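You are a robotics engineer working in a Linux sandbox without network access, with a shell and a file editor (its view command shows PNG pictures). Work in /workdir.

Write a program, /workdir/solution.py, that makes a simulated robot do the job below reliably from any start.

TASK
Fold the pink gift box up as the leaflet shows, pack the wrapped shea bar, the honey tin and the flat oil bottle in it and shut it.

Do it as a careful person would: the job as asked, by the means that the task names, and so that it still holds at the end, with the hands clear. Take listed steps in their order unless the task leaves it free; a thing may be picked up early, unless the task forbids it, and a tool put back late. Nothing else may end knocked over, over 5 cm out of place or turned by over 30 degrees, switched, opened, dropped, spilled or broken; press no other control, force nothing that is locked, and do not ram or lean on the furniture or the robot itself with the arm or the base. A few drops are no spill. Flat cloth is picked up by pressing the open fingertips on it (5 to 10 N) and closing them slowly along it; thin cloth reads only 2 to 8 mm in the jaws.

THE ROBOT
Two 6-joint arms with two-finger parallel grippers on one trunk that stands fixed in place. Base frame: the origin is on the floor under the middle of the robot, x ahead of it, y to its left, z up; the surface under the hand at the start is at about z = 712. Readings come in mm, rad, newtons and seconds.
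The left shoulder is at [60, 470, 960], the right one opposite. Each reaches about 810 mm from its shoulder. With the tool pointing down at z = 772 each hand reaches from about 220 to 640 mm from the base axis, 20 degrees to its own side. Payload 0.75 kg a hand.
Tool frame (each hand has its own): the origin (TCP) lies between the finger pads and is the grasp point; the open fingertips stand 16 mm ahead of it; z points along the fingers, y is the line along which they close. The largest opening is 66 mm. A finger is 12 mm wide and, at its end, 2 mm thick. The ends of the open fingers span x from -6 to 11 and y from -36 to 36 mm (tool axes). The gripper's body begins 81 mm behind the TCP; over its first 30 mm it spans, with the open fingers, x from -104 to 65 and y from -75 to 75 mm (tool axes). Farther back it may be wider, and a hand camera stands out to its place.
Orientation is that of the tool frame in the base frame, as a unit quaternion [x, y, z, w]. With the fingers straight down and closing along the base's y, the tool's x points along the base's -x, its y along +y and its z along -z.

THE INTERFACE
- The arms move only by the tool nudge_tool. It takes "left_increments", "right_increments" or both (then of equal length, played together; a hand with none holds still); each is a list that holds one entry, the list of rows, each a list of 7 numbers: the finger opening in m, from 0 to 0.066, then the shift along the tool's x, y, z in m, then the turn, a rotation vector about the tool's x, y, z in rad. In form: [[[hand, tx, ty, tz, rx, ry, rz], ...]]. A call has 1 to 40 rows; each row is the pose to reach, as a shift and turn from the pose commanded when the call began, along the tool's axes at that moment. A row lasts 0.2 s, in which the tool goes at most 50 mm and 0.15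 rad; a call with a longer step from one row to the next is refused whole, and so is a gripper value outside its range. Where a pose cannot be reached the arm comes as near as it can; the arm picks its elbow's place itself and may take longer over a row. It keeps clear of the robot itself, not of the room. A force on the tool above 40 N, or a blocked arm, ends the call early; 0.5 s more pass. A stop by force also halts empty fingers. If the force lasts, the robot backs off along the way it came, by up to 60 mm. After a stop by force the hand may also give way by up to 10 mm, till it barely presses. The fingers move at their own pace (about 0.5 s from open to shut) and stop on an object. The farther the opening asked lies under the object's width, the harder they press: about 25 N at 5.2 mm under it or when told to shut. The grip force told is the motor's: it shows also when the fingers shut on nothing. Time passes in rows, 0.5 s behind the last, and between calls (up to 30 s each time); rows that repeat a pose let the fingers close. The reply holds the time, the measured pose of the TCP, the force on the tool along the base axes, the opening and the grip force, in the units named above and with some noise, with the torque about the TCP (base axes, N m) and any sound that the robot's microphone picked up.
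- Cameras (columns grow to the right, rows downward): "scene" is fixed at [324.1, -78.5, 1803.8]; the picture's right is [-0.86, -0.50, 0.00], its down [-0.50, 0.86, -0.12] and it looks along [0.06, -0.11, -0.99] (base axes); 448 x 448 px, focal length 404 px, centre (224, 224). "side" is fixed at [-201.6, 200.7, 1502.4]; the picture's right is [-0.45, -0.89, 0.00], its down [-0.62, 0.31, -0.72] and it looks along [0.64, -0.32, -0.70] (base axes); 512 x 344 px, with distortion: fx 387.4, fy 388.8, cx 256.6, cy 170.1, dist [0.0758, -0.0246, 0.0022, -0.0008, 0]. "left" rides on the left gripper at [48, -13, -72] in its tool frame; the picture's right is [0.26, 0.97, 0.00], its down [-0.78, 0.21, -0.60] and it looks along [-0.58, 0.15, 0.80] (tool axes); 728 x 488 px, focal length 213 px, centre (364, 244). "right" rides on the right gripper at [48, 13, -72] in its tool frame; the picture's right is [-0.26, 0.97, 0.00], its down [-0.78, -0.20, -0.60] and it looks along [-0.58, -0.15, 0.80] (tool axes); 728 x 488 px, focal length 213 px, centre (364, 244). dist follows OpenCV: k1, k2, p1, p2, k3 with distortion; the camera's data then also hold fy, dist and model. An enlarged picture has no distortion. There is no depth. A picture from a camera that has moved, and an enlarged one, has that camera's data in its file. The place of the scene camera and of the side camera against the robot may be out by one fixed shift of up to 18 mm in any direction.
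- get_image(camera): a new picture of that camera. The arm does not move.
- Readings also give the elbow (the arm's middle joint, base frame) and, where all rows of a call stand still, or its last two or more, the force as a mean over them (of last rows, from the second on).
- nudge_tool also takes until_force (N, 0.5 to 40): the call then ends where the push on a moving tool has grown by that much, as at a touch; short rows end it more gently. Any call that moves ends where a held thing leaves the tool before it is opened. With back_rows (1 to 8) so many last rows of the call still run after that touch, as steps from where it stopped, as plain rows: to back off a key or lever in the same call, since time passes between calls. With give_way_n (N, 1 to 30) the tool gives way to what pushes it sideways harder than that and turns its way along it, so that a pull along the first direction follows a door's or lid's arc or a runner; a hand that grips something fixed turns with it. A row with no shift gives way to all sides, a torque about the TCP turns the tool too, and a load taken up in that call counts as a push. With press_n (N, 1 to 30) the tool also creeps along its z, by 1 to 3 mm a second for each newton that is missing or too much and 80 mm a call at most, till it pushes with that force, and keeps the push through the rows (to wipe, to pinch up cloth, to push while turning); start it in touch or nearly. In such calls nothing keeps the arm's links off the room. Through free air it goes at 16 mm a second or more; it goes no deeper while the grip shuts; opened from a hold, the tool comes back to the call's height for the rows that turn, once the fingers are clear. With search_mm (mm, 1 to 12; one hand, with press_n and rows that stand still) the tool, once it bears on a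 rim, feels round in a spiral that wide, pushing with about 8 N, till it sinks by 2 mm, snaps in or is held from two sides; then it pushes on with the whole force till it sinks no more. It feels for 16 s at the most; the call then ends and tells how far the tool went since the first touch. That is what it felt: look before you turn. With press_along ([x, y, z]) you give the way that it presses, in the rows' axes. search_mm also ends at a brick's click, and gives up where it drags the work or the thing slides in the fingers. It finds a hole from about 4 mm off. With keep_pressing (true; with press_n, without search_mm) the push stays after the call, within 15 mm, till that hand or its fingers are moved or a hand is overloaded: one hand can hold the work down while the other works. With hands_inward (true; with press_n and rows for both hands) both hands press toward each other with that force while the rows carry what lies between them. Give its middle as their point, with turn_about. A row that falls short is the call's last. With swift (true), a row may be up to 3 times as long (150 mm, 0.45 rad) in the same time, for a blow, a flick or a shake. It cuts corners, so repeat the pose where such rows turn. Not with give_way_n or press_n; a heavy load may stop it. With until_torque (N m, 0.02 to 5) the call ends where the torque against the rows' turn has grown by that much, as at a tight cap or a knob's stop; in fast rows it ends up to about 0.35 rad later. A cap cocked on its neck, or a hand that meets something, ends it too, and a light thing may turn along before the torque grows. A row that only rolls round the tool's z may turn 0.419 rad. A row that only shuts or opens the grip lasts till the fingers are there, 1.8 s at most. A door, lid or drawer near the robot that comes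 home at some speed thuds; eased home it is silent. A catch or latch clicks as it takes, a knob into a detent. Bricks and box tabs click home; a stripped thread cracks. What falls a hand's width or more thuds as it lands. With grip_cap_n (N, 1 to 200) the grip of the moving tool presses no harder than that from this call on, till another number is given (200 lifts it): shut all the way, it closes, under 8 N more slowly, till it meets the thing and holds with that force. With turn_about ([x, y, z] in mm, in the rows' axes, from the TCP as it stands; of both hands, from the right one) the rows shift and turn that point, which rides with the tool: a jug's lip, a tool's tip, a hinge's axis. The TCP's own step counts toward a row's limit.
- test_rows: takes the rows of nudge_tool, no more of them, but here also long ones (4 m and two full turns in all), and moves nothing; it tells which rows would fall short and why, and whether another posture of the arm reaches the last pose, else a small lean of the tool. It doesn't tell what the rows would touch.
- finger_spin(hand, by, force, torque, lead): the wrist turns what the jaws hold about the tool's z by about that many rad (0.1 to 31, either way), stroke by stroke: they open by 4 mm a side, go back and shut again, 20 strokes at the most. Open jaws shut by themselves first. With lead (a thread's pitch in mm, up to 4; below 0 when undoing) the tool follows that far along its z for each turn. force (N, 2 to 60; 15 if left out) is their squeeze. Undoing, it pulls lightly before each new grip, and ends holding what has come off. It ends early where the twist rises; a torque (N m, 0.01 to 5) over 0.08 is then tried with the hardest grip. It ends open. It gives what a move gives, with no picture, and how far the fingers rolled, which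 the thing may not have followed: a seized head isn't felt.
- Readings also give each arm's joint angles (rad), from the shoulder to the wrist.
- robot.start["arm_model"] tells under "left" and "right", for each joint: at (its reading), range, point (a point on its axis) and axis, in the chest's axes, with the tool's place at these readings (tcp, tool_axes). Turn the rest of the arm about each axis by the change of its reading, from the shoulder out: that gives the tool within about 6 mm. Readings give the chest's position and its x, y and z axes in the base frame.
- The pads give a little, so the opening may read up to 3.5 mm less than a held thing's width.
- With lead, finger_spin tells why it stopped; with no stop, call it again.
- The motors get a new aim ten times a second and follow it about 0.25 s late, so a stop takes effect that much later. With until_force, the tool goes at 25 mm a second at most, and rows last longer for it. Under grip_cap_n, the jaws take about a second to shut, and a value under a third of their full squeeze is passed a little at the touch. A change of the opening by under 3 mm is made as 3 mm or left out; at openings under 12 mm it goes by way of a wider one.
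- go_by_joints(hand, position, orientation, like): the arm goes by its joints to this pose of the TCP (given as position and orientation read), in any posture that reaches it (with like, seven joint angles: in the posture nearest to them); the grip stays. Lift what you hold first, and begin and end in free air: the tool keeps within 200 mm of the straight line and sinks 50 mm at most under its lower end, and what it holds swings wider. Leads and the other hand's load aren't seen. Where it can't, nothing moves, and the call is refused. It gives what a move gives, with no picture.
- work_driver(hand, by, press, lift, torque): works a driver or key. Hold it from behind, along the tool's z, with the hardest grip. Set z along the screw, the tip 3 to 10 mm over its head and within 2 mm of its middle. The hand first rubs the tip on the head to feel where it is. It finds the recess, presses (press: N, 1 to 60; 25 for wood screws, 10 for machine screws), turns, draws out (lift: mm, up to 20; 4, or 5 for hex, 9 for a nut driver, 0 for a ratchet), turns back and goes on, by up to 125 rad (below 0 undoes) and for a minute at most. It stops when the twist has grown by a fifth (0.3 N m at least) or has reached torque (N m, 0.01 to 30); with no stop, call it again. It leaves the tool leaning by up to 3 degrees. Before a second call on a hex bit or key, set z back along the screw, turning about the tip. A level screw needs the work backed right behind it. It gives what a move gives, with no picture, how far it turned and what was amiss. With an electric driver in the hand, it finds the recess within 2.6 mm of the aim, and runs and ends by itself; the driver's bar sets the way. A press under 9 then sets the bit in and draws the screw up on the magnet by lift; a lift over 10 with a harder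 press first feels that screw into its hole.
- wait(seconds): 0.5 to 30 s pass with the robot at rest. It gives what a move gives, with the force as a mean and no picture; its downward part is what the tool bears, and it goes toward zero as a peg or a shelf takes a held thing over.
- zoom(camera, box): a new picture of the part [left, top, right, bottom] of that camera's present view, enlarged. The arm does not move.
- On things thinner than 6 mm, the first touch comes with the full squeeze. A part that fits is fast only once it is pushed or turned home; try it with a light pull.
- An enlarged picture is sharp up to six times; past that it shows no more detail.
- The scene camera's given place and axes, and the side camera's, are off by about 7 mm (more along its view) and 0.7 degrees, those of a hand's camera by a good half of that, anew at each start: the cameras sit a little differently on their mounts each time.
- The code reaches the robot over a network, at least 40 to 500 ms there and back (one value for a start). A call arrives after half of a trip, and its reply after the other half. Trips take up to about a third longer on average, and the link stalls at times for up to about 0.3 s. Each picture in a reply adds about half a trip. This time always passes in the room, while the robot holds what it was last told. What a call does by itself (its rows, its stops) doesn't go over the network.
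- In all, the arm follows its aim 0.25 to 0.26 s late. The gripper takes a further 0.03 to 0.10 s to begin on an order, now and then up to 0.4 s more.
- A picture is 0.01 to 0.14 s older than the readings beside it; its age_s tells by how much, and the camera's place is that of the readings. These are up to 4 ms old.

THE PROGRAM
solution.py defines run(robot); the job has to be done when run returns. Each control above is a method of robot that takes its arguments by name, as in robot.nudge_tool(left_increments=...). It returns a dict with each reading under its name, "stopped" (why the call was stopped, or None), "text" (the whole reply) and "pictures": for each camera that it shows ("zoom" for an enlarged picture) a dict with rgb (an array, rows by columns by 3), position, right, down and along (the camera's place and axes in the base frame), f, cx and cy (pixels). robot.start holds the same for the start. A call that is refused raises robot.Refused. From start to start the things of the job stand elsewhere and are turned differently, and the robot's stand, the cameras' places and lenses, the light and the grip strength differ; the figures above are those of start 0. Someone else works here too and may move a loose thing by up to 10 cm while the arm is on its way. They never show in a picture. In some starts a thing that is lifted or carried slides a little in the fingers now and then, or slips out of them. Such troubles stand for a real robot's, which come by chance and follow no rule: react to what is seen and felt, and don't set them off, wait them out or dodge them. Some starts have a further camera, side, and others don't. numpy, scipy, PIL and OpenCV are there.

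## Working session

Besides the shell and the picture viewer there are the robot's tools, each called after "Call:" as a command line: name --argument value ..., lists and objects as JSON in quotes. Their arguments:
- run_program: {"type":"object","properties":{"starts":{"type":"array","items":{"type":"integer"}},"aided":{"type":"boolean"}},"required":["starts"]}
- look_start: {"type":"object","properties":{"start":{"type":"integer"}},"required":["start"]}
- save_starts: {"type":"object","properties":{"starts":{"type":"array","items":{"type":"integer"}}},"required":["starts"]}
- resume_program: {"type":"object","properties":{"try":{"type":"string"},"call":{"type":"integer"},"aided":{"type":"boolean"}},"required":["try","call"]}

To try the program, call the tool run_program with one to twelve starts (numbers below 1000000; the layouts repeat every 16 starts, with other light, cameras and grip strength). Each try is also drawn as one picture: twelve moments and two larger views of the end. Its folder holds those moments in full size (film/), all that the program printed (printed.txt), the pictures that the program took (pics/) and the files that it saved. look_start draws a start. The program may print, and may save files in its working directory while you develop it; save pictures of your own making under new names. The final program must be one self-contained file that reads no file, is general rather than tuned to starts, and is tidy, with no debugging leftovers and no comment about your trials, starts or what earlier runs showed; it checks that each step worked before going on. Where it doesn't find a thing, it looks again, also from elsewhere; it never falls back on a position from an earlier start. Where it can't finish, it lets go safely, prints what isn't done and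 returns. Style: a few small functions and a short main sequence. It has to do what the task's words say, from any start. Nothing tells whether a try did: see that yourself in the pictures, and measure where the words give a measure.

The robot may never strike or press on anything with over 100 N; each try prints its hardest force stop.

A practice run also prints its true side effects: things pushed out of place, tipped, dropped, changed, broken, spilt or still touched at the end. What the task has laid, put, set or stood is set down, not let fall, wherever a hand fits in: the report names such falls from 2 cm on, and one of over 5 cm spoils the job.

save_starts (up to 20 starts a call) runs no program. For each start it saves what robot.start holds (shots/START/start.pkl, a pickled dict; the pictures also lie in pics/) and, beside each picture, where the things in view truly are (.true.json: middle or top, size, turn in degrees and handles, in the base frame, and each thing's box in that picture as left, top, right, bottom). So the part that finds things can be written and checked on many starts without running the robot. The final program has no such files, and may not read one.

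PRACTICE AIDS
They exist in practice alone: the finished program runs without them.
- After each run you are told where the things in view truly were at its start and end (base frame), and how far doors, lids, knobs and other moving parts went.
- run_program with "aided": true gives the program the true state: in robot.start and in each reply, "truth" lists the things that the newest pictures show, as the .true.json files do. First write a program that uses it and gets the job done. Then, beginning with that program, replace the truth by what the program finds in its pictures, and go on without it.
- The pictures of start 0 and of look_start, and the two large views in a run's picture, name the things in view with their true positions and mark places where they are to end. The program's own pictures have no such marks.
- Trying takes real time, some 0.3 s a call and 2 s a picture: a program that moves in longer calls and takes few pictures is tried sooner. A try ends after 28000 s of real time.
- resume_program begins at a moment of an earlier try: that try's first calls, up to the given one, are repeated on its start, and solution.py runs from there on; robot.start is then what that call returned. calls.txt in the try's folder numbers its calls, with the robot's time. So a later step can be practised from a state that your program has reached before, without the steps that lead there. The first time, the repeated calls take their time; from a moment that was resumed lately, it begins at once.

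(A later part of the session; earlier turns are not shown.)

```bash
cd /workdir && cat src/f_rig.py src/g_look.py src/h_carry.py
```

```text
class Rig:
    """Both arms, the cameras, and what is known about the box and the things to pack."""

    def __init__(self, robot):
        self.robot = robot
        self.left, self.right = self.arms = Arm("left", robot.start), Arm("right", robot.start)
        self.scene = View(robot.start["pictures"]["scene"])
        self.tracker, self.items, self.clicks = Tracker(self.arms), gifts(), 0

    @property
    def box(self):
        return self.tracker.box

    def other(self, arm):
        return self.right if arm is self.left else self.left

    def leeway(self, arm, path):
        """How well a path keeps within the arm's reach and clear of the other hand; below zero if it does not."""
        return min(arm.room(path), (gap(path, [self.other(arm).aim]) - 15) / 300)

    def call(self, tool, **arguments):
        reply = getattr(self.robot, tool)(**arguments)
        self.clicks += reply["text"].count("click")
        if "left_position" in reply:
            for arm in self.arms:
                arm.update(reply)
        return reply

    def play(self, paths, **options):
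        """Runs the arms along their paths together."""
        count = max(len(path) for path in paths.values())
        plans = {arm: arm.commands(path + path[-1:] * (count - len(path))) for arm, path in paths.items()}
        rows = {arm: [arm.told] for arm in paths}
        for step in range(count):
            parts = max(rows_between(rows[arm][-1], plans[arm][step], 48, 0.145) for arm in paths)
            for arm in paths:
                rows[arm] += between(rows[arm][-1], plans[arm][step], parts)
        for first in range(1, max(map(len, rows.values())), 40):
            for arm in paths:
                p0, R0 = arm.told[:2]
                options[arm.name + "_increments"] = [[
                    [float(np.clip(grip, 0, 66)) / 1000, *((p - p0) @ R0 / 1000).tolist(), *turn_of(R0.T @ R).tolist()]
                    for p, R, grip in rows[arm][first:first + 40]]]
            reply = self.call("nudge_tool", **options)
            for arm in paths:
                arm.told, arm.aim = rows[arm][:first + 40][-1], paths[arm][-1]
                arm.sure &= "out of reach" not in reply["text"]
            if reply["stopped"]:
                for arm in self.arms:
                    arm.rest_here()
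                    arm.push = 0 * UP
                raise Stopped(reply["stopped"])

    def move(self, arm, tip=None, R=None, grip=None, speed=30, hold=0, **options):
        path = arm.line(tip, R, grip, speed)
        self.play({arm: path + path[-1:] * hold}, **options)

    def resync(self, arm):
        """Gives the motors a known aim again, in free air."""
        if arm.room([arm.aim]) > 0.1:
            p, R = arm.told[:2]
            self.call("go_by_joints", hand=arm.name, position=p.tolist(), like=np.insert(arm.q, 2, 0).tolist(),
                      orientation=Rotation.from_matrix(R).as_quat().tolist())
            arm.sure = True

    def travel(self, arm, tip, R, grip=None, over=None):
        """Goes up, across above the box while the wrist turns the way its joints allow, and down to a pose."""
        if arm.push.any():
            self.withdraw(arm)
        over = over or max(self.box.rims()[:, 2].max() + 40, TABLE + 70)
        start, end = np.r_[arm.aim[0][:2], max(over, arm.aim[0][2])], np.r_[tip[:2], max(over, tip[2])]
        grip = arm.aim[2] if grip is None else grip
        path = arm.line(start)
        q0, q1 = arm.solve(start, arm.aim[1], arm.aim_q, bounded=True)[0], arm.posture(end, R)
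        steps = int(max(np.linalg.norm(end - start) / 35, np.abs(q1 - q0).max() / 0.12)) + 1
        for t in np.arange(1, steps + 1) / steps:
            p, M = arm.true_chain(q0 + (q1 - q0) * t)[:2]
            p = np.r_[(p + M @ TIP)[:2], start[2] + t * (end[2] - start[2])]
            path.append((spared(p, M, 12), M, grip))
        if not arm.sure:
            self.play({arm: path})
            self.resync(arm)
            path = [arm.aim]
        self.play({arm: path + arm.line(tip, R, start=path[-1], speed=20)})

    def follow(self, arm, path, most=25):
        """Follows a path against a springy load, pushing the harder the farther the fingertips trail."""
        for first in range(0, len(path), 2):
            self.play({arm: path[first:first + 2]})
            J = arm.effect(arm.q, arm.aim[0])[:3, :6]
            arm.push = arm.push + 0.8 * np.linalg.solve(J / STIFFNESS @ J.T + 0.3 * np.eye(3), arm.aim[0] - arm.pose()[0])
            arm.push = arm.push * min(1, most / max(np.linalg.norm(arm.push), 1))

    def guarded(self, arm, path, rows=3):
        """Follows a path and stops if something holds the hand back."""
        for first in range(0, len(path), rows):
            self.play({arm: path[first:first + rows]})
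            if arm.trail() > 14:
                raise Stopped(f"the {arm.name} hand was held back")

    def touch(self, arm, tip, R, grip, force=3):
        """Lowers the hand onto what lies at that pose; returns the shift to where it was met."""
        self.move(arm, tip + 7 * UP, R, grip, speed=15)
        arm.push = -force * UP
        self.move(arm, tip, speed=4, hold=1)
        return (arm.pose()[0] - tip) * UP

    def press(self, arm, tip, R, grip, force):
        self.travel(arm, tip + 10 * UP - 20 * R[:, 2], R, grip)
        rise = self.touch(arm, tip, R, grip)
        arm.push = -force * UP
        self.move(arm, tip + rise, hold=1)

    def withdraw(self, arm, grip=None):
        """Eases off, opens as far as told and draws the fingers back along themselves."""
        arm.push = 0 * UP
        self.move(arm, grip=grip, hold=0 if grip is None else 2)
        self.move(arm, spared(arm.aim[0] - 28 * arm.aim[1][:, 2], arm.aim[1], 3), speed=12)

    def park(self, *arms):
        for arm in arms:
            tip = np.array([260, 400 * arm.side, 1000])
            if np.linalg.norm(arm.aim[0] - tip) > 40:
                self.travel(arm, tip, lean(90 * arm.side, 0, 90 * arm.side))

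    def let_go(self):
        """Frees both hands from whatever they touch and takes them away."""
        for _ in range(3):
            with suppress(Stopped, self.robot.Refused):
                for arm in sorted(self.arms, key=lambda arm: arm.push.any()):
                    arm.rest_here()
                    arm.push = 0 * UP
                    self.move(arm, arm.aim[0] + 3 * UP, grip=min(66, arm.width + 14), hold=2)
                    self.move(arm, spared(arm.aim[0] + 20 * UP - 15 * arm.aim[1][:, 2], arm.aim[1], 12), grip=66, speed=5)
                return self.park(*self.arms)

    def picture(self, arm):
        return View(self.call("get_image", camera=arm.name)["pictures"][arm.name], arm)

    def overview(self, x, y, half):
        """An enlarged picture of a part of the table from the scene camera, with the hands out of its way."""
        self.park(*self.arms)
        size = self.scene.rgb.shape[0]
        half = min(half * self.scene.f / (self.scene.position[2] - TABLE), size / 2)
        corner = np.clip(self.scene.project(np.array([x, y, TABLE])) - half, 0, size - 2 * half)
        reply = self.call("zoom", camera="scene", box=[int(edge) for edge in (*corner, *(corner + 2 * half))])
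        view = View(reply["pictures"]["zoom"])
        self.tracker.place(view)
        return view


LEANS = np.array([lean(side, tilt, roll) for tilt in (0, 20, 40) for side in range(0, 360, 45 if tilt else 360)
                  for roll in range(0, 360, 30)])


def outlook(arm, target, far, swing, tilt, roll):
    """The pose from which a hand's camera sees a target from that far, above its fingers."""
    R = lean(azimuth(arm.points[1] - target) + swing, tilt, roll)
    return target - R @ (far * unit([-0.08, 0, 1]) + arm.eye), R, 0


def in_sight(arm, eye, points):
    """For each lean of the hand, the share of the points that show above the fingers."""
    x, y, z = ((points - eye) @ LEANS).T
    rise = (0.97 * x - 0.26 * arm.side * y) / np.maximum(z, 1)
    return np.mean((-0.38 < rise) & (rise < 0.2) & (abs(y) < 1.2 * z) & past_deck(eye, points - eye)[:, None], axis=0)


def outlooks(rig, arm, wanted, around, slant=0 * UP):
    """Poses within reach that show the wanted points at about that slant, and many of those around; the best first."""
    effort, rated = 0.1 * np.linalg.norm(turn_of(arm.aim[1].T @ LEANS), axis=1), []
    for far, x, y in product((400, 340, 280), (0, -0.3, 0.3), (0, -0.3, 0.3)):
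        eye = wanted.mean(0) + far * unit(UP + slant + [x, y, 0])
        merits = 2 * in_sight(arm, eye, wanted) + 1.5 * in_sight(arm, eye, around) - effort
        merits -= 3 * abs(slant[:2] @ [x, y]) + 0.3 * np.hypot(x, y) + far / 600
        rated += [(merit, (eye - R @ arm.eye, R, 0)) for merit, R in zip(merits, LEANS)]
    return (pose for _, pose in sorted(rated, key=lambda entry: -entry[0])
            if arm.stretch(pose) < 0.97 and gap([pose], [rig.other(arm).aim]) > 50 and arm.room([pose]) > 0.1)


def view_of(rig, arm, wanted, around, slant=0 * UP, choice=0):
    """Takes a picture of the wanted points from the best pose, or from a later choice."""
    poses = list(islice(outlooks(rig, arm, wanted, around, slant), choice + 1))
    if not poses:
        raise Failed(f"the {arm.name} camera cannot be brought there")
    rig.travel(arm, *poses[-1])
    return rig.picture(arm)


def find_box(rig):
    """Searches the whole table for the box, with the scene camera and, failing that, with the hands' cameras."""
    for arm in (None, rig.right, rig.left):
        if arm:
            rig.park(rig.other(arm))
            rig.travel(arm, *outlook(arm, np.array([380, 100 * arm.side - 100, TABLE]), 450, 0, 25, 90 * arm.side))
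        view = rig.picture(arm) if arm else rig.overview(400, -120, 420)
        rig.tracker.search(view, range(0, 360, 4))
        if rig.tracker.fit([view]):
            return
    raise Failed("the box is not to be seen")


def look(rig, arm, *loose):
    """Measures anew where the box lies and how far the named creases stand; returns the box."""
    for choice in (0, 20, 0, 50):
        box = rig.box
        faces = dict(zip(box.frames(), box.faces()[::2]))
        wanted = np.vstack([faces[name] for name in loose or faces])
        way = loose and box.way(*((-1, 0) if "lid" in loose else PANELS[loose[0]][2]))
        slants = [-0.7 * way, 0.45 * way] if loose else [0 * UP]
        views = [view_of(rig, arm, wanted, box.rims()[::8], slant, choice) for slant in slants]
        rig.tracker.loosen(loose)
        if rig.tracker.update(views, loose):
            return rig.box
        if choice == 20:
            find_box(rig)
    raise Failed("the box's edges are not to be made out")


def calibrate(rig):
    """Finds the flat blank, and learns from views of it how far each arm's readings are off."""
    find_box(rig)
    for arm in rig.arms:
        seen = 0
        for far, swing, tilt, roll in ((380, 0, 20, 90), (300, 35, 35, 180), (300, -35, 35, 270), (330, 0, 25, 0),
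                                       (260, -20, 15, 225), (260, 20, 15, 45), (340, 0, 30, 315), (340, 0, 25, 135)):
            target = rig.box.at(0, 60) + [0, 60 * arm.side, 0]
            poses = [outlook(arm, target, far, swing, tilt + more, roll) for more in (0, 10, 20)]
            poses = [pose for pose in poses if arm.room([pose]) > 0.1]
            if poses and seen < 6:
                rig.travel(arm, *poses[0])
                seen += rig.tracker.update([rig.picture(arm)])
        if seen < 3:
            raise Failed(f"the {arm.name} camera does not show the blank")
        rig.park(arm)


def find_items(rig):
    """Finds the things from above, and those that don't show there with the left hand's camera."""
    view = rig.overview(440, 10, 340)
    rig.tracker.loosen(())
    rig.tracker.update([view])
    missing = [item for item in rig.items if not item.find(view, np.array([450, 10]), 320, rig.items)]
    for spot in ((380, 130), (380, -20), (550, 130), (530, -20), (400, -170)):
        if missing:
            target = np.array([*spot, TABLE])
            closer = view_of(rig, rig.left, target[None], target + [(x, y, 0) for x, y in disc(90)])
            missing = [item for item in missing if not item.find(closer, target, 170, rig.items)]
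    if missing:
        raise Failed(f"the {missing[0].name} is not to be seen")
    return view


def grip_pose(place, yaw, tilt, sideways, grip):
    """Fingers on both sides of a thing on the table, tilted about the line along which they close."""
    R = spin(UP, yaw) @ spin([0, 1, 0], sideways) @ spin([1, 0, 0], tilt) @ axes(-UP, np.array([1, 0, 0]))
    return np.r_[place, TABLE + 13 + 0.3 * abs(sideways)] + 6 * R[:, 2], R, grip


def clearance(pose, points):
    """How far fingers and hand keep from the points, and the hand from low things on the table."""
    tip, R, grip = pose
    x, y, z = ((points - tip) @ R).T
    fingers = np.max([z, abs(y) - grip / 2 - 2 + 0.4 * z, x - 8, 0.36 * z - x - 9], axis=0)
    body = np.max([z + 78, abs(y) - 75, x - 62, -x - 107], axis=0)
    return min(fingers.min(), body.min(), (tip + (BODY - TIP) @ R.T)[:, 2].min() - TABLE - 22)


def obstacles(rig, item):
    """Points on the box and on the other things to pack."""
    tops = [rim(other.footprint())[:, :3] + (TABLE + 20) * UP for other in rig.items if other is not item]
    return np.vstack([rig.box.rims(), *tops])


def best_grip(arm, item, place, yaw, tilt, sideways, points):
    """A pose within reach and clear of the points that holds the thing there, at any turn if none is given."""
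    yaws = [yaw] if yaw is not None and item.symmetry > 1 else azimuth(arm.points[1][:2] - place) + np.arange(0, 180, 30)
    for side in sorted({0, sideways, -sideways}, key=abs):
        poses = [grip_pose(place, y + flip, tilt, side, item.width + 7) for y in yaws for flip in (0, 180)]
        poses = [pose for pose in poses if arm.stretch(pose) < 1 and clearance(pose, points) > -1]
        merits = [min(arm.room([pose, (pose[0] + 60 * UP, *pose[1:])]), 0.3, 0.1 + clearance(pose, points) / 50) for pose in poses]
        if max(merits, default=0) > 0.04:
            return poses[np.argmax(merits)]
    return None


def plan_move(rig, item, goals):
    """The arm and its poses at both ends for moving a thing to the first goal (place, turn) that the least tilt reaches."""
    points = obstacles(rig, item)
    tilts = sorted(product((0, 10, -10, 20, -20, 28, -28, 36, -36, 44), (0, 8)), key=lambda t: abs(t[0]) + 3 * t[1])
    for tilt, arm in product(tilts, rig.arms):
        pick = best_grip(arm, item, item.place, item.yaw, *tilt, points)
        for goal in goals if pick else ():
            put = best_grip(arm, item, *goal, *tilt, points)
            if put:
                return arm, pick, put
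    return None


def sweep(box):
    """Points that the box covers on its way to the workplace, and where a finger comes at its front."""
    raised = Box(*SIDE_PLACE.origin[:2], SIDE_PLACE.yaw, {**box.angles, **dict.fromkeys(SIDES, 80)})
    boxes = [box.towards(SIDE_PLACE, share) for share in np.linspace(0, 1, 16)]
    boxes += [raised.towards(WORKPLACE, share) for share in (0.5, 1)]
    return np.vstack([b.cover() for b in boxes] + [WORKPLACE.at(x, -200)[:2] for x in (-54, 0)])


def distance(a, b):
    """The least distance between two sets of points."""
    return np.linalg.norm(np.atleast_2d(a)[:, None] - b, axis=2).min()


def free_spots(rig, view, item, taken):
    """Goals on the bare table, away from the points taken and from the other things, the nearest first."""
    others = np.array([other.place for other in rig.items if other is not item])
    spots = [np.array(spot) for spot in product(range(260, 661, 20), range(-300, 281, 20))]
    spots = [spot for spot in spots if distance(spot, taken) > 68 and distance(spot, others) > 76]
    bare = view.bare(spots, 46)
    return [(spot, None) for spot in sorted(compress(spots, bare), key=lambda spot: np.linalg.norm(spot - item.place))]


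def realigned(pose, item, was):
    """A grip pose that follows the thing from where it was thought to lie to where it is now seen."""
    place, yaw = was
    swing = (item.yaw - yaw + 90) % 180 - 90 if item.symmetry > 1 else 0
    tip, R, grip = swung(pose, np.r_[place, 0], UP, swing)
    return tip + np.r_[item.place - place, 0], R, grip


def take(rig, arm, item, pose):
    """Looks closely at the thing from just above it and grips it; returns the pose of the grip."""
    was, item.boxed = (item.place, item.yaw), False
    rig.travel(arm, pose[0] + 48 * UP, pose[1], 66)
    if not item.find(rig.picture(arm), was[0], 62, ()) or np.linalg.norm(item.place - was[0]) > 16:
        raise Failed(f"the {item.name} is no longer where it was")
    tip, R, _ = realigned(pose, item, was)
    rig.move(arm, tip + 28 * UP, R, min(66, item.width + 13), speed=12, hold=1)
    rig.guarded(arm, arm.line(tip, speed=6), rows=6)
    rig.move(arm, grip=0, hold=5, grip_cap_n=14)
    if not -6 < arm.width - item.width < 4:
        raise Failed(f"the {item.name} is not in the fingers")
    return tip, R, pose[2]


def set_down(rig, arm, item, pose):
    """Carries the thing low to its goal and lets go once it stands."""
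    tip, R, grip = pose
    rims, way = rig.box.rims(), np.linspace(arm.aim[0], tip, 30)[:, :2]
    over = rims[[distance(point[:2], way) < 65 for point in rims], 2].max(initial=TABLE + 20) + 20
    arm.push = 0 * UP
    rig.move(arm, arm.aim[0] + 20 * UP, speed=6)
    rig.travel(arm, np.r_[tip[:2], min(over, TABLE + 72)], R, over=over)
    if abs(arm.width - item.width) > 7:
        raise Failed(f"the {item.name} has slipped from the fingers")
    item.boxed = (abs(rig.box.local(tip[:2])) < 80).all()
    tip = tip + item.boxed * CARD * UP
    rig.guarded(arm, arm.line(tip + 7 * UP, speed=8))
    if rig.touch(arm, tip, R, 0)[2] > 12:
        raise Stopped(f"the {item.name} has met something")
    arm.push = 0 * UP
    rig.move(arm, grip=grip, hold=3)
    rig.move(arm, arm.aim[0] + 30 * UP, speed=8)


def leaning(arm, point, way, least):
    """The least lean towards a side, from the given one on, at which the arm reaches a point."""
    poses = [lean(azimuth(way), tilt, roll) for tilt in range(least, 46, 5) for roll in (180, 0)]
    return max(poses, key=lambda R: min(0.06, arm.room([(point + 40 * UP, R, 66), (point, R, 66)])))


def drag(rig, arm, point, way, force):
    """Slides what lies under a point a little way along the table, with the fingertips pressed on it."""
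    rig.press(arm, point, leaning(arm, point, arm.points[1] - point, 15), 20, force)
    rig.move(arm, arm.aim[0] + 55 * way, speed=8)
    rig.withdraw(arm)


def relocate(rig, view, item, goals):
    """Moves a thing to one of the goals or, where no grip reaches both, first to a handier place."""
    move = plan_move(rig, item, goals)
    if not move:
        spots = free_spots(rig, view, item, np.vstack([rig.box.cover(), item.place]))
        move = plan_move(rig, item, sorted(spots, key=lambda goal: np.linalg.norm(goal[0] - [400, 60]))[:60])
    if move:
        arm, pick, put = move
        pick = take(rig, arm, item, pick)
        try:
            set_down(rig, arm, item, put)
        except Stopped:
            set_down(rig, arm, item, pick)
    else:
        arm = min(rig.arms, key=lambda arm: np.linalg.norm(arm.points[1][:2] - item.place))
        drag(rig, arm, np.r_[item.place, TABLE + 19], unit(np.r_[arm.points[1][:2] - item.place, 0]), 8)


def clear_the_way(rig):
    """Sets aside the things that lie where the blank has to go."""
    for _ in range(8):
        view = find_items(rig)
        taken = sweep(rig.box)
        in_the_way = [item for item in rig.items if distance(rim(item.footprint())[:, :2], taken) < 22]
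        if not in_the_way:
            return
        relocate(rig, view, in_the_way[0], free_spots(rig, view, in_the_way[0], taken))
    raise Failed(f"the {in_the_way[0].name} stays in the way")


def packed(box, item, slack):
    """Whether a thing was set down near its slot and lies clear of where the lid's wings and flap come down."""
    x, y = box.local(item.footprint()).T
    near = item.boxed and np.linalg.norm(box.local(item.place) - item.slot) < slack
    return near and abs(x).max() < 75 and -58 < y.min() and y.max() < 70


def pack(rig):
    for _ in range(9):
        view = find_items(rig)
        if all(packed(rig.box, item, 25) for item in rig.items):
            return
        outside = [item for item in rig.items if not packed(rig.box, item, 11)]
        item = min(outside, key=lambda item: np.linalg.norm(item.place - rig.box.origin[:2]))
        box = look(rig, rig.left)
        relocate(rig, view, item, [(box.at(*item.slot)[:2], box.yaw)])
    raise Failed(f"the {outside[0].name} is not in its place")
```

```bash
cd /workdir && cat src/i_fold.py src/z_main.py
```

```text
def hold(rig, arm, y, least=15, grip=66):
    """Pins the box to the table on its middle line, the wrist leaning out of the other hand's way."""
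    point = rig.box.at(0, y, CARD)
    rig.press(arm, point, leaning(arm, point, rig.box.way(0, -arm.side), least), grip, 15)


def straddling(anchor, out, R, tilt, width, grip=None):
    """One fingertip on the anchor and the other that far outward, with the hand tilted inward."""
    swing = spin(np.cross(out, UP), tilt)
    tip = anchor + swing @ out * width / 2 + 2 * np.sin(np.radians(max(tilt, 0))) * UP
    return tip, swing @ R, width if grip is None else grip


def stance(rig, arm, name, inset):
    """The best way to straddle a crease: its leeway, the anchor, the way out, the hand's axes and its greatest tilt."""
    box, options = rig.box, []
    out = box.way(*PANELS[name][2])
    for top, foot, roll in product((30, 24, 18), FLAPS[name][1], (np.eye(3), FLIP)):
        anchor, R = box.at(*foot, CARD) - inset * out, axes(-UP, out) @ roll
        leeway = rig.leeway(arm, [straddling(anchor, out, R, tilt, 66) for tilt in (-5, 12, top)])
        options.append((leeway, anchor, out, R, top))
        if leeway > 0.05:
            break
    return max(options, key=lambda option: min(option[0], 0.05) + option[4] / 1000)


def pin(rig, arm, anchor, out, R, height):
    """Pins the card with one fingertip while the other stands on the table at a flap's edge; returns the anchor."""
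    rig.travel(arm, *straddling(anchor + 6 * out + (18 + height) * UP, out, R, -5, 66))
    anchor = anchor + rig.touch(arm, *straddling(anchor + 6 * out + 2.8 * UP, out, R, -5, 66), 6)
    arm.push = -2 * UP - 4 * out
    rig.move(arm, *straddling(anchor + 2 * out + 2.9 * UP, out, R, -4.5, 66), speed=2, hold=1)
    anchor = anchor + out * (out @ (arm.pose()[0] - arm.aim[0]) + 1)
    arm.push = -22 * UP
    rig.play({arm: [straddling(anchor, out, R, -3, 66)] * 2})
    return anchor


def close_over(rig, arm, anchor, out, R, tilt, last, seconds):
    """Shuts the jaws step by step around the pinning fingertip while the flap yields, and lets its crease set."""
    for _ in range(8):
        goal = max(last, arm.width - 9)
        if arm.width > last + 2 and arm.squeeze < 3.5:
            rig.play({arm: [straddling(anchor, out, R, tilt, (arm.width + 2 * goal) / 3, goal - 2)] * 2}, grip_cap_n=8)
    rig.call("wait", seconds=seconds)


def release(rig, arm, anchor, out, R, tilt):
    """Unpins the card, lets the flap spring back as the jaws open, and draws the hand away."""
    arm.push = 0 * UP
    rig.move(arm, straddling(anchor + 2 * UP, out, R, tilt, arm.width)[0], grip=arm.width, hold=1)
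    widths = np.linspace(arm.width, 66, 3 + int((66 - arm.width) / 8))[1:]
    rig.play({arm: [straddling(anchor + (4 + (width - arm.width) / 10) * UP, out, R, tilt, width) for width in widths]})
    rig.move(arm, spared(arm.aim[0] - 24 * arm.aim[1][:, 2] + 20 * UP, arm.aim[1], 3), speed=15)


def stroke(rig, arm, name, angle):
    """Pins the card behind a crease with one fingertip and lifts the flap's edge with the other by tilting the hand."""
    length = FLAPS[name][0]
    reach, rise = length * along(angle)
    inset = min(64 - reach, 34)
    _, planned, out, R, top = stance(rig, arm, name, inset)
    anchor, path = pin(rig, arm, planned, out, R, rise), []
    inset -= max(0, (anchor - planned) @ out)
    for tilt in (*np.linspace(-2.7, -2, 5), *np.linspace(1, top, 6)):
        lead = np.arcsin(min(0.7, (rise + inset * along(tilt)[1]) / length))
        width = length * np.cos(lead) + inset * along(tilt)[0] - 2
        path.append(straddling(anchor, out, R, tilt, width, width - 10))
    rig.play({arm: path}, grip_cap_n=10.5 if angle < 19 else 8)
    if angle > 19 and name != "inner":
        close_over(rig, arm, anchor, out, R, top, inset * along(110)[1] / along(110 - top)[1] + 4, 2)
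    release(rig, arm, anchor, out, R, top)


def crease(rig, arm, name, angle):
    """Pins the card with one fingertip and bends a standing flap far over with the other."""
    length = FLAPS[name][0]
    inset = min(length + 3, 60 - length * along(angle)[0])
    _, anchor, out, R, top = stance(rig, arm, name, inset)
    rig.travel(arm, *straddling(anchor + 60 * UP, out, R, 0, 66))
    anchor = anchor + rig.touch(arm, *straddling(anchor, out, R, 0, 66))
    arm.push = -20 * UP
    rig.play({arm: [straddling(anchor, out, R, tilt, 66) for tilt in np.linspace(0, top, 7)]})
    bend = 132 if name == "flap" else 162  # the lid's flap keeps some spring, which holds the lid shut
    close_over(rig, arm, anchor, out, R, top, inset * along(bend)[1] / along(bend - top)[1], 5 if name in SIDES else 1)
    release(rig, arm, anchor, out, R, top)


def fold_flap(rig, arm, name, least):
    """Works a flap up until it stays at that angle or more."""
    for _ in range(9):
        box = look(rig, arm, name)
        angle = box.angles[name] + (box.angles["top"] if name == "inner" else 0)
        if angle >= least:
            return
        if angle < 45:
            stroke(rig, arm, name, max(angle, 0))
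        else:
            crease(rig, arm, name, angle)
            least -= 1.5
    raise Failed("a flap does not stay up")


def pinch_and_lead(rig, arm, path, opening, parting):
    """Takes a standing panel by its faces at the first pose, leads it along the rest and lets it go."""
    tip, R, _ = path[0]
    rig.travel(arm, tip - 38 * R[:, 2], R, opening)
    rig.guarded(arm, arm.line(tip, speed=10) + [(tip, R, opening)], rows=6)
    rig.play({arm: path[:1] * 4}, grip_cap_n=20)
    rig.play({arm: path + path[-1:]})
    rig.withdraw(arm, parting)


def slide(rig, place):
    """Takes the box by a standing side and slides it to a place."""
    arm = rig.right
    rig.park(rig.left)
    for _ in range(5):
        box = look(rig, arm)
        if np.linalg.norm(box.origin - place.origin) < 10 and abs(box.towards(place, 1).yaw - box.yaw) < 3:
            return
        sides = [sx for sx in (1, -1) if box.angles["side", sx] > 50]
        ways = [(goal, [(*box.towards(place, share).on(("side", sx), [sx * 116, y, 0], {("side", sx): 90},
                                                       axes([-sx, 0, 0], UP) @ roll), 0) for share in np.linspace(0, goal, 22)])
                for goal in (1, 0.5) for sx in sides for y in (0, 30, -30) for roll in (np.eye(3), FLIP)]
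        goal, path = max(ways, key=lambda way: min(0.05, arm.room(way[1][::3])))
        pinch_and_lead(rig, arm, path, 66, 56)
        there = box.towards(place, goal)
        rig.tracker.assume(Tracker.PLACE, [*there.origin[:2], there.yaw])
    raise Failed("the blank does not come to its place")


def fetch_blank(rig):
    """Raises one side as a handle and slides the blank within reach of both hands."""
    rig.park(rig.left)
    box = look(rig, rig.right, *SIDES)
    leeways = {side: min(stance(rig, rig.right, side, 16)[0], 0.1) for side in SIDES}
    if max(leeways.values()) < 0.02:
        drag(rig, rig.right, box.at(0, 40, CARD), unit(SIDE_PLACE.origin - box.origin), 15)
        raise Failed("neither side was within reach")
    fold_flap(rig, rig.right, max(SIDES, key=lambda side: leeways[side] + box.angles[side] / 1000), 55)
    slide(rig, SIDE_PLACE)


def fold_sides(rig):
    rig.park(rig.right)
    look(rig, rig.left)
    hold(rig, rig.left, -150)
    for side in SIDES:
        fold_flap(rig, rig.right, side, 86)


def fold_ear(rig, arm, sx, sy):
    """Takes an ear by its faces and turns it far in, so that it rests across the side."""
    ear, side = ("ear", sx, sy), ("side", sx)
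    for _ in range(4):
        box = look(rig, arm, ear)
        if box.angles[ear] > 77:
            return
        stages = through([(90, box.angles[ear]), (88, 75), (86, 157)], 11)
        stages = [*stages, *stages[-1:].repeat(12, 0), *stages[:-9:-1]]
        tool = axes([-sx, -0.1 * sy, 0], UP)
        path = [(*box.on(ear, [117.5 * sx, 99 * sy, 0], {side: a, ear: b}, tool), 0) for a, b in stages]
        pinch_and_lead(rig, arm, arm.best_roll(path), 40, 18)
        rig.tracker.assume(ear, 85)
    raise Failed("an ear does not stay in")


def fold_ears(rig):
    slide(rig, WORKPLACE)
    for arm, sy, pinned in ((rig.right, 1, -150), (rig.left, -1, 190)):
        rig.park(arm)
        look(rig, rig.other(arm))
        hold(rig, rig.other(arm), pinned)
        for sx in (1, -1):
            fold_ear(rig, arm, sx, sy)


def rolling(box, wall, bend, tilt, beyond, opened):
    """One fingertip on the inner wall as it rolls in; opened, the other stands that far beyond the front wall's foot."""
    out, facing = box.way(0, -1), wall + bend
    u, z = (48.1 * along(wall) + 6.9 * along(wall + bend * (0.2 + bend / 600)) + 46 * along(facing)
            + 2.5 * along(facing - 90) - 14 * along(max(facing, 113 + tilt)))
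    width, swing = (beyond - u) * opened, spin(np.cross(out, UP), tilt)
    return box.at(-60, -71.7 - u, CARD / 2 + max(z, 2)) + swing @ out * width / 2, swing @ axes(-UP, out), width


def propping(box, wall):
    """Open jaws, the outer finger against the top of the front wall."""
    u, z = 48.1 * along(wall) + 3 * along(wall - 90) - 14 * along(max(wall, 55))
    return straddling(box.at(-60, -71.7 - u, max(z, 3)), box.way(0, 1), axes(-UP, box.way(0, -1)), 35, 66)


def roll_path(box):
    """Path of a hand that raises the front wall, flat or half folded, and rolls the inner wall over it and down."""
    out, front, bent = box.way(0, -1), min(box.angles["front"], 82), box.angles["top"] + box.angles["inner"]
    down = [rolling(box, *stage) for stage in through([(82, 98, 0, 16, 1), (82, 135, 0, 12, 1), (88, 178, 0, 3, 1)], (6, 8))[:-1]]
    if front + bent > 115:
        path = [propping(box, wall) for wall in np.linspace(front - 8, 85, 10)]
        tip, R, grip = path[0]
        return [(tip - far * R[:, 2], R, grip) for far in (55, 40, 30, 20, 10, 0)] + path + between(path[-1], down[4], 8) + down[5:]
    stages = [(max(wall, front), min(bent + more, 88), tilt, 0, 0)
              for wall, more, tilt in ((0, 0, -30), (24, 16, -30), (55, 22, -28), (82, 32, -8))]
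    path = [rolling(box, *stage) for stage in through([*stages, (82, 98, 0, 16, 1)], (5, 5, 6, 6))[:-1]]
    tip, R, grip = path[0]
    return [(tip + far * out + max(far - 10, 0) * UP, R, grip) for far in (20, 15, 10, 7, 4, 0)] + path + down


def roll_front_in(rig, box):
    """With the left hand, rolls the inner wall over the ears, and draws the box a little nearer by the doubled wall."""
    arm = rig.left
    path = arm.best_roll(roll_path(box))
    rig.travel(arm, *path[0])
    rig.play({arm: path[:14]}, grip_cap_n=200)
    rig.follow(arm, path[14:-4])
    arm.push = -8 * UP
    rig.play({arm: [(box.at(-60, -68.3, 18), path[-1][1], 0)] * 4})
    arm.push = 0 * UP
    rig.play({arm: [(arm.pose()[0], *arm.aim[1:])] * 4}, grip_cap_n=8)
    rig.withdraw(rig.right)
    there = box.towards(LAST_PLACE, 1)
    rig.move(arm, there.at(-60, -68.3, arm.aim[0][2] - TABLE - 2), there.R @ box.R.T @ arm.aim[1], speed=4, hold=2)
    rig.tracker.assume(Tracker.PLACE, [*there.origin[:2], there.yaw])
    for name in LOCKED:
        rig.tracker.assume(name, {"top": 60, "inner": 120}.get(name, 89))


def bear_down(rig, arm, top, inward):
    """Presses on the front wall's top, harder and harder while the fingers stay on it, and lifts them again."""
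    rig.move(arm, top + 10 * UP, speed=15, hold=1)
    rig.move(arm, top + 3 * UP, speed=3, hold=1)
    for force in (10, 16, 20, 23, 26, 28, 30, 32):
        if arm.trail() < 10 and arm.force[2] < 33.5:
            arm.push = force * (inward * (not rig.clicks) - UP)
            rig.move(arm, hold=2)
            rig.call("wait", seconds=2)
    rig.call("wait", seconds=5)
    arm.push = 0 * UP
    rig.play({arm: [(arm.pose()[0], *arm.aim[1:])] * 2})
    rig.move(arm, np.r_[arm.aim[0][:2], TABLE + 72], speed=6)


def press_tabs_home(rig):
    """With the right hand, presses on the front wall's top until both tabs have clicked into their slots."""
    arm = rig.right
    box = look(rig, arm)
    rig.travel(arm, box.at(62, 10, 85), lean(azimuth(box.way(1, 0)), 25, 270), 0, over=TABLE + 80)
    rig.move(arm, box.at(62, -66, 72))
    for y in (-66.5, -66.5, -64, -69):
        if not rig.clicks:
            bear_down(rig, arm, box.at(62, y, 52), box.way(0, 1) * (0.4 if rig.left.width > 12 else 0.1))
    rig.move(arm, box.at(62, 10, 85))


def lock_front(rig):
    if not rig.clicks:
        if not rig.right.push.any():
            look(rig, rig.right, "front", "inner")
            hold(rig, rig.right, 190)
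        if rig.box.angles["front"] < 12:
            fold_flap(rig, rig.left, "inner", 22)
        rig.park(rig.left)
        box = look(rig, rig.right)
        hold(rig, rig.right, 35, least=35, grip=12)
        roll_front_in(rig, box)
        press_tabs_home(rig)
        rig.park(rig.right)
        rig.withdraw(rig.left, 30)
    if not rig.clicks:
        raise Failed("the front wall's tabs have not taken")
    for name in LOCKED:
        rig.tracker.assume(name, 89)
    if look(rig, rig.left, "front").angles["front"] < 80:
        rig.clicks = 0
        raise Failed("the front wall does not stand")


def crease_lid(rig):
    rig.park(rig.right)
    look(rig, rig.left)
    hold(rig, rig.left, 0)
    for name, least in ((("wing", 1), 86), (("wing", -1), 86), ("flap", 69)):
        fold_flap(rig, rig.right, name, least)


def lift_lid(rig):
    """Lifts the lid by one of its wings, so that it stays high enough for fingers to get under it."""
    arm = rig.right
    for _ in range(3):
        box = look(rig, arm, "back")
        if box.angles["back"] + box.angles["lid"] > 15:
            return
        stages = through([(0, 0), (15, 4), (35, 4), (60, 4)], 4)
        stages = [*stages, *stages[-1:].repeat(3, 0), *stages[:4:-1]]
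        tool = spin([1, 0, 0], -40) @ axes(-UP, np.array([1, 0, 0]))
        paths = [[(*box.on("lid", [82.5 * sx, 189.5, 18], {"back": a, "lid": b}, tool @ roll), 0) for a, b in stages]
                 for sx in (1, -1) for roll in (np.eye(3), FLIP)]
        pinch_and_lead(rig, arm, max(paths, key=lambda path: rig.leeway(arm, path)), 30, 20)
        rig.tracker.assume("back", 21)
    raise Failed("the lid does not stay up")


def behind_lid(box, back, lid, r=97, off=4, tilt=35):
    """Open fingertips on the lid's outer face, r from its crease."""
    return box.on("lid", [0, 119.5 + r, -off], {"back": back, "lid": lid})[0], lean(azimuth(box.way(0, 1)), tilt, 180), 66


def swing_lid(rig, box):
    """Holds the front wall down and pushes the lid over until the back wall stands; returns the path taken."""
    out = box.way(0, -1)
    R = spin(np.cross(out, UP), -42) @ axes(-UP, out)
    tip, R, grip = rig.left.best_roll([(box.at(0, -68.3, 51) + 6 * R[:, 1], R, 12)])[0]
    rig.press(rig.left, tip, R, grip, 12)
    if rig.left.pose()[0][2] < tip[2] - 3.5:
        raise Failed("the fingers have missed the front wall")
    low = np.clip(box.angles["back"] + box.angles["lid"] - 15, 6.5, 70)
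    stages = [(low, 0, 160, 6, 42), (low, 0, 113, 6, 42), (45, 10, 112, 6, 50), (70, 28, 108, 5, 42), (88, 50, 100, 4, 35)]
    path = [behind_lid(box, *stage) for stage in through(stages, 4)]
    clear = box.on("lid", [0, 310, -6], {"back": low, "lid": 0})[0]
    rig.travel(rig.right, clear, *path[0][1:])
    rig.guarded(rig.right, rig.right.line(*path[0], speed=15) + path)
    return path


def raise_back(rig):
    if not rig.left.push.any():
        look(rig, rig.left)
        hold(rig, rig.left, 0)
    lift_lid(rig)
    rig.withdraw(rig.left)
    path = swing_lid(rig, rig.box)
    rig.play({rig.right: path[::-1]})
    rig.withdraw(rig.left)
    rig.park(rig.left)
    rig.withdraw(rig.right)
    rig.tracker.assume("back", 40)
    if look(rig, rig.right, "back", "lid").angles["back"] < 25:
        raise Failed("the back wall has not taken its crease")


def tuck_flap(rig, box):
    """Bends the flap in with the left fingertips while the right ones lower the lid, until the flap is behind the wall."""
    left, right = rig.arms

    def on_flap(lid, flap):
        return box.on("flap", [0, 278.4, -3], {"back": 90, "lid": lid, "flap": flap})[0], left.aim[1], 0

    rig.move(right, *behind_lid(box, 90, 58), speed=6)
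    left.push = 0 * UP
    rig.move(left, box.at(0, -88, 62), speed=8)
    rig.move(left, box.at(0, -90, 82), grip=0, speed=8)
    rig.move(right, *behind_lid(box, 90, 65), speed=6)
    for flap in (90, 110, 130):
        rig.move(left, *on_flap(65, flap), speed=5, hold=1)
    for lid, flap in ((68, 127), (71, 124), (74, 120), (76, 115)):
        rig.play({left: [on_flap(lid, flap)] * 2, right: [behind_lid(box, 90, lid + 1)] * 2})
    rig.move(left, box.at(0, -100, 66), speed=10)


def shut_lid(rig):
    arm = rig.right
    rig.park(rig.left)
    box = look(rig, arm, "back", "lid")
    if box.angles["back"] + box.angles["lid"] < 160:
        swing_lid(rig, box)
        tuck_flap(rig, box)
    else:
        rig.travel(arm, *behind_lid(box, 90, 65))
    rig.guarded(arm, [behind_lid(box, 90, lid) for lid in (78, 81, 84, 86, 88, 89, 90, 90, 90)])
    rig.call("wait", seconds=10)
    rig.move(arm, *behind_lid(box, 90, 84), speed=1)
    rig.withdraw(arm)
    for name in ("back", "lid", "flap"):
        rig.tracker.assume(name, 89)
    rig.park(rig.left)
    rig.call("wait", seconds=10)
    angles = look(rig, arm, "back", "lid").angles
    if angles["back"] + angles["lid"] < 174:
        raise Failed("the lid has sprung open")


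STEPS = [(calibrate, "finding the blank"), (clear_the_way, "making room for the blank"),
         (fetch_blank, "bringing the blank within reach"), (fold_sides, "raising the sides"),
         (fold_ears, "turning the ears in"), (lock_front, "locking the front wall"),
         (crease_lid, "creasing the lid's wings and flap"), (raise_back, "raising the back wall"),
         (pack, "packing the gifts"), (shut_lid, "shutting the lid")]


def attempt(rig, step, what):
    """Does a step, letting go and beginning it anew if it fails; returns whether it got done."""
    for _ in range(6):
        try:
            step(rig)
            return True
        except (Failed, rig.robot.Refused) as trouble:
            print(f"Trouble {what}: {trouble}")
            rig.let_go()
    return False


def run(robot):
    rig = Rig(robot)
    for done, (step, what) in enumerate(STEPS):
        if not attempt(rig, step, what):
            print("Not done: " + ", ".join(what for _, what in STEPS[done:]))
            return
    rig.park(*rig.arms)
    print("The box is folded, packed and shut.")
```

```bash
cd /workdir && cat dev/h2.py; cat dev/b2.sh; cat dev/x.sh; cat dev/v.sh; cat dev/ed.py; ls dev; nproc; free -g
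```

```text
# ---------------------------------------------------------------- development harness
import builtins,pickle,re,sys,time,traceback
np.set_printoptions(precision=1, suppress=True, linewidth=220)
_LOG=open('log.txt','w'); _LOG2=open('log2.txt','w')
def log2(*a,**k): builtins.print(*a,**k,file=_LOG2,flush=True)
def print(*a,**k): builtins.print(*a,**k,file=_LOG,flush=True); log2(*a,**k)
SHORT={('side',-1):('left side','LS'),('side',1):('right side','RS'),('ear',-1,-1):('left front ear','LFE'),('ear',1,-1):('right front ear','RFE'),('ear',-1,1):('left back ear','LBE'),('ear',1,1):('right back ear','RBE'),'front':('front wall','FW'),'top':('wall top','WT'),'inner':('inner wall','IW'),'back':('back wall','BW'),'lid':('lid','LID'),'flap':('lid flap','FLAP'),('wing',-1):('left lid wing','LW'),('wing',1):('right lid wing','RW')}
D=dict(n=0,clock=0,seen={},last={},step=0); _T0=time.time()
def tang(k):
    t=D['seen'].get('pink gift box '+SHORT[k][0]); return t and t['now']
def tr(full=True):
    b=D['seen'].get('pink gift box'); cur={}
    if b: cur['box']='(%d %d %d y%d t%d)'%(*b['centre'],b['yaw'],b['tilt'])
    cur.update({k:'%s=%d'%(v[1],round(tang(k))) for k,v in SHORT.items() if tang(k) is not None})
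    for k in('honey tin','flat oil bottle','wrapped shea bar'):
        t=D['seen'].get(k)
        if t and not full: cur[k]='%s(%d %d %d y%d t%d)'%(k.split()[-1],*t['centre'],t.get('yaw',0),t.get('tilt',0))
    last=D['last']
    if not full: D['last']=cur
    return ' '.join(v for k,v in cur.items() if (full and not v.endswith('=0')) or (not full and last.get(k)!=v))
def save(g):
    d=dict(D=D,state=g.tracker.state,cov=g.tracker.cov,arms=[a.__dict__ for a in g.arms],items=[(i.place,i.yaw,i.boxed) for i in g.items],
           rest={k:v for k,v in g.__dict__.items() if isinstance(v,(int,float,bool,tuple)) and k!='arms'})
    with open('states.pkl','ab') as f: pickle.dump(d,f)
_call=Rig.call
def call(g,tool,**k):
    try: r=_call(g,tool,**k)
    except g.robot.Refused as e: D['n']+=1; print('   REFUSED',tool,e); raise
    D['n']+=1; D['clock']=r.get('clock',D['clock']); D['seen'].update({x['name']:x for x in r.get('truth') or []})
    m=[l for l in r['text'].split('\n') if not re.match('clock|left_|right_|chest |(left|right) joints allow|[0-9.]+ times|taken|stopped in|stops so far|$',l)]
    if m and tool not in('zoom','get_image'): print('   TEXT',D['n'],[l[:150] for l in m])
    return r
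Rig.call=call
_play=Rig.play
def play(g,paths,**o):
    try: _play(g,paths,**o)
    finally:
        for a in paths:
            p,R=a.pose(); b=g.box; f=sys._getframe(1); names=[]
            while len(names)<2: 
                if f.f_code.co_name not in('move','wrapped'): names.append(f.f_code.co_name)
                f=f.f_back
            log2(D['n'],a.name[0].upper(),'%.0fs'%D['clock'],'/'.join(names),(p-b.origin)@b.R,'e',(p-a.aim[0])@b.R,'F',np.round(a.force).astype(int),'w',a.width,'%.0fN'%a.squeeze,tr(False))
Rig.play=play
_fit=Tracker.fit
def fit(T,view,loose=()):
    ok=_fit(T,view,loose); (log2 if ok else print)('   fit',D['n'],ok,'%d/%d in %.2f ar %.2f s %.0f'%T.quality); return ok
Tracker.fit=fit
_update=Tracker.update
def update(T,views,loose=()):
    with open('looks.pkl','ab') as f: pickle.dump(dict(n=D['n'],state=T.state.copy(),cov=T.cov.copy(),loose=loose,truth={k:tang(k) for k in SHORT},box=D['seen'].get('pink gift box'),
        views=[(v.arm and v.arm.name,v.reading,v.given[0]) for v in views]),f)
    return _update(T,views,loose)
Tracker.update=update
def est(g,loose):
    b=g.box; t=D['seen'].get('pink gift box'); s='(%d %d y%.0f)'%(*b.origin[:2],b.yaw)
    if t:
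        s+=' err %s %.1f'%(b.origin[:2]-t['centre'][:2],(b.yaw-t['yaw']+180)%360-180)
    for k in CREASES:
        if k in loose or (tang(k) is not None and abs(tang(k)-b.angles[k])>6): s+=' %s=%.0f'%(SHORT[k][1],b.angles[k])+('/%.0f'%tang(k) if tang(k) is not None else '')
    return s
def wrap(name):
    f=globals()[name]
    def wrapped(g,*a,**k):
        save(g); n=D['n']; lab=' '.join(x.name.split()[-1] if isinstance(x,(Arm,Item)) else SHORT[x][1] if isinstance(x,(str,tuple)) and all(isinstance(y,(str,int)) for y in x) and x in SHORT else '%.0f'%x if isinstance(x,(int,float)) else '' for x in a)
        try: r=f(g,*a,**k)
        except Exception as e: print(n,name,lab,'RAISED',repr(e)[:120],tr()); raise
        more=''
        if name=='look': more=est(g,a[1:])
        elif name in('find_items','take','set_down','drag'):
            for i in g.items if name=='find_items' else [x for x in a if isinstance(x,Item)]:
                t=D['seen'].get(i.name); more+=' %s s%.2f'%(i.name.split()[-1],i.score)+(' %s%s t%d'%(np.round(t['centre']).astype(int),np.round(i.place-t['centre'][:2]).astype(int) if name!='set_down' else '',t.get('tilt',0)) if t else ' %s'%i.place)
            if name!='find_items': more+=' w%.1f'%a[0].width
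        elif name in('press_tabs_home','roll_front_in','swing_lid','tuck_flap','press_lid'): more=tr()
        print(n,'%ds'%D['clock'],name,lab.strip(),more); return r
    globals()[name]=wrapped
for _n in 'look stroke crease pinch_and_lead take set_down drag hold roll_front_in press_tabs_home swing_lid tuck_flap find_items'.split(): wrap(_n)
def resume(robot,run,n):
    f=open('/workdir/runs/%s/states.pkl'%run,'rb')
    while True:
        d=pickle.load(f)
        if d['D']['n']==n: break
    start=robot.start; first=pickle.load(open('/workdir/runs/%s/start.pkl'%run,'rb')); pickle.dump(first,open('start.pkl','wb'))
    class B: start=first
    g=Rig(B); g.robot=robot; g.__dict__.update(d['rest']); D.update(d['D']); k=len(d['state']); g.tracker.state[:k]=d['state']; g.tracker.cov[:k,:k]=d['cov']
    for a,x in zip(g.arms,d['arms']): a.__dict__.update({k:v for k,v in x.items() if k not in('error','range')})
    for i,x in zip(g.items,d['items']): i.place,i.yaw=x[:2]; i.boxed=x[-1] if len(x)>2 else False; i.score=0
    return g
def attempt(rig,step,what,tries=[4]):
    for _ in range(tries[0]):
        try: step(rig); return True
        except (Failed,rig.robot.Refused) as t: print('Trouble',what,str(t)[:100]); rig.let_go()
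    return False
def go(robot,frm=None,until=99,step=None,tries=2):
    attempt.__defaults__[0][0]=tries
    if frm: g=resume(robot,*frm)
    else: pickle.dump(robot.start,open('start.pkl','wb')); g=Rig(robot); D['seen'].update({x['name']:x for x in robot.start.get('truth') or []})
    try:
        for i,(s,what) in enumerate(STEPS):
            if (D['step'] if step is None else step)<=i<=until:
                D['step']=i; save(g); print('=====',i,s.__name__,'call',D['n'],'%ds'%D['clock'],'real %ds'%(time.time()-_T0),tr())
                if not attempt(g,s,what): print('GAVE UP'); break
        else: g.park(*g.arms)
    except Exception: print(traceback.format_exc())
    D['step']+=1; save(g); print('===== end call',D['n'],'%ds'%D['clock'],'real %ds'%(time.time()-_T0),tr())
#!/bin/sh
# build solution.py from src, the harness and the arguments of go()
cd /workdir; cat src/*.py dev/h2.py > solution.py; echo "def run(robot): go(robot,$1)" >> solution.py; python3 -m py_compile solution.py
#!/bin/sh
# build solution.py from src, the harness and an experiment on stdin
cd /workdir; cat src/*.py dev/h2.py - > solution.py; python3 -m py_compile solution.py
#!/bin/sh
# v.sh run from-step: compact log
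sed -n "/===== $2/,\$p" /workdir/runs/$1/log.txt | sed -E 's/ look (right|left)/ L/; s/\([0-9-]+ [0-9-]+ y[0-9-]+\) err //; s/^([0-9]+) [0-9]+s/\1/; s/\[ */[/g; s/  +/ /g; s/stroke (right|left)/str/; s/pinch_and_lead (right|left)/pinch/' | cut -c1-${3:-170} | awk '/^=====|Trouble|RAISED|TEXT|fit |Trace|File|Error/{printf "\n%s\n",$0;next}{printf "%s; ",$0}' | grep -v '^$'; echo
def sub(f,a,b,n=1):
    f='/workdir/'+f; s=open(f).read(); assert a in s,(f,a[:60]); open(f,'w').write(s.replace(a,b) if n==0 else s.replace(a,b,n))
def cut(f,start,end,new):
    f='/workdir/'+f; s=open(f).read(); i=s.index(start); j=s.index(end,i) if end else len(s); open(f,'w').write(s[:i]+new+s[j:])
b.sh
b2.sh
cal1.py
cal2.py
cal3.py
cmp.py
conv.py
core.py
ed.py
fake.py
fr.py
h2.py
harness.py
kin.py
l.sh
lay.py
lib0.py
mont.py
more1.py
more2.py
more3.py
off.py
off2.py
pnp.py
relook.py
tools.py
trunk.py
v.sh
x.sh
2
               total        used        free      shared  buff/cache   available
Mem:               3           0           3           0           0           3
Swap:              0           0           0
```

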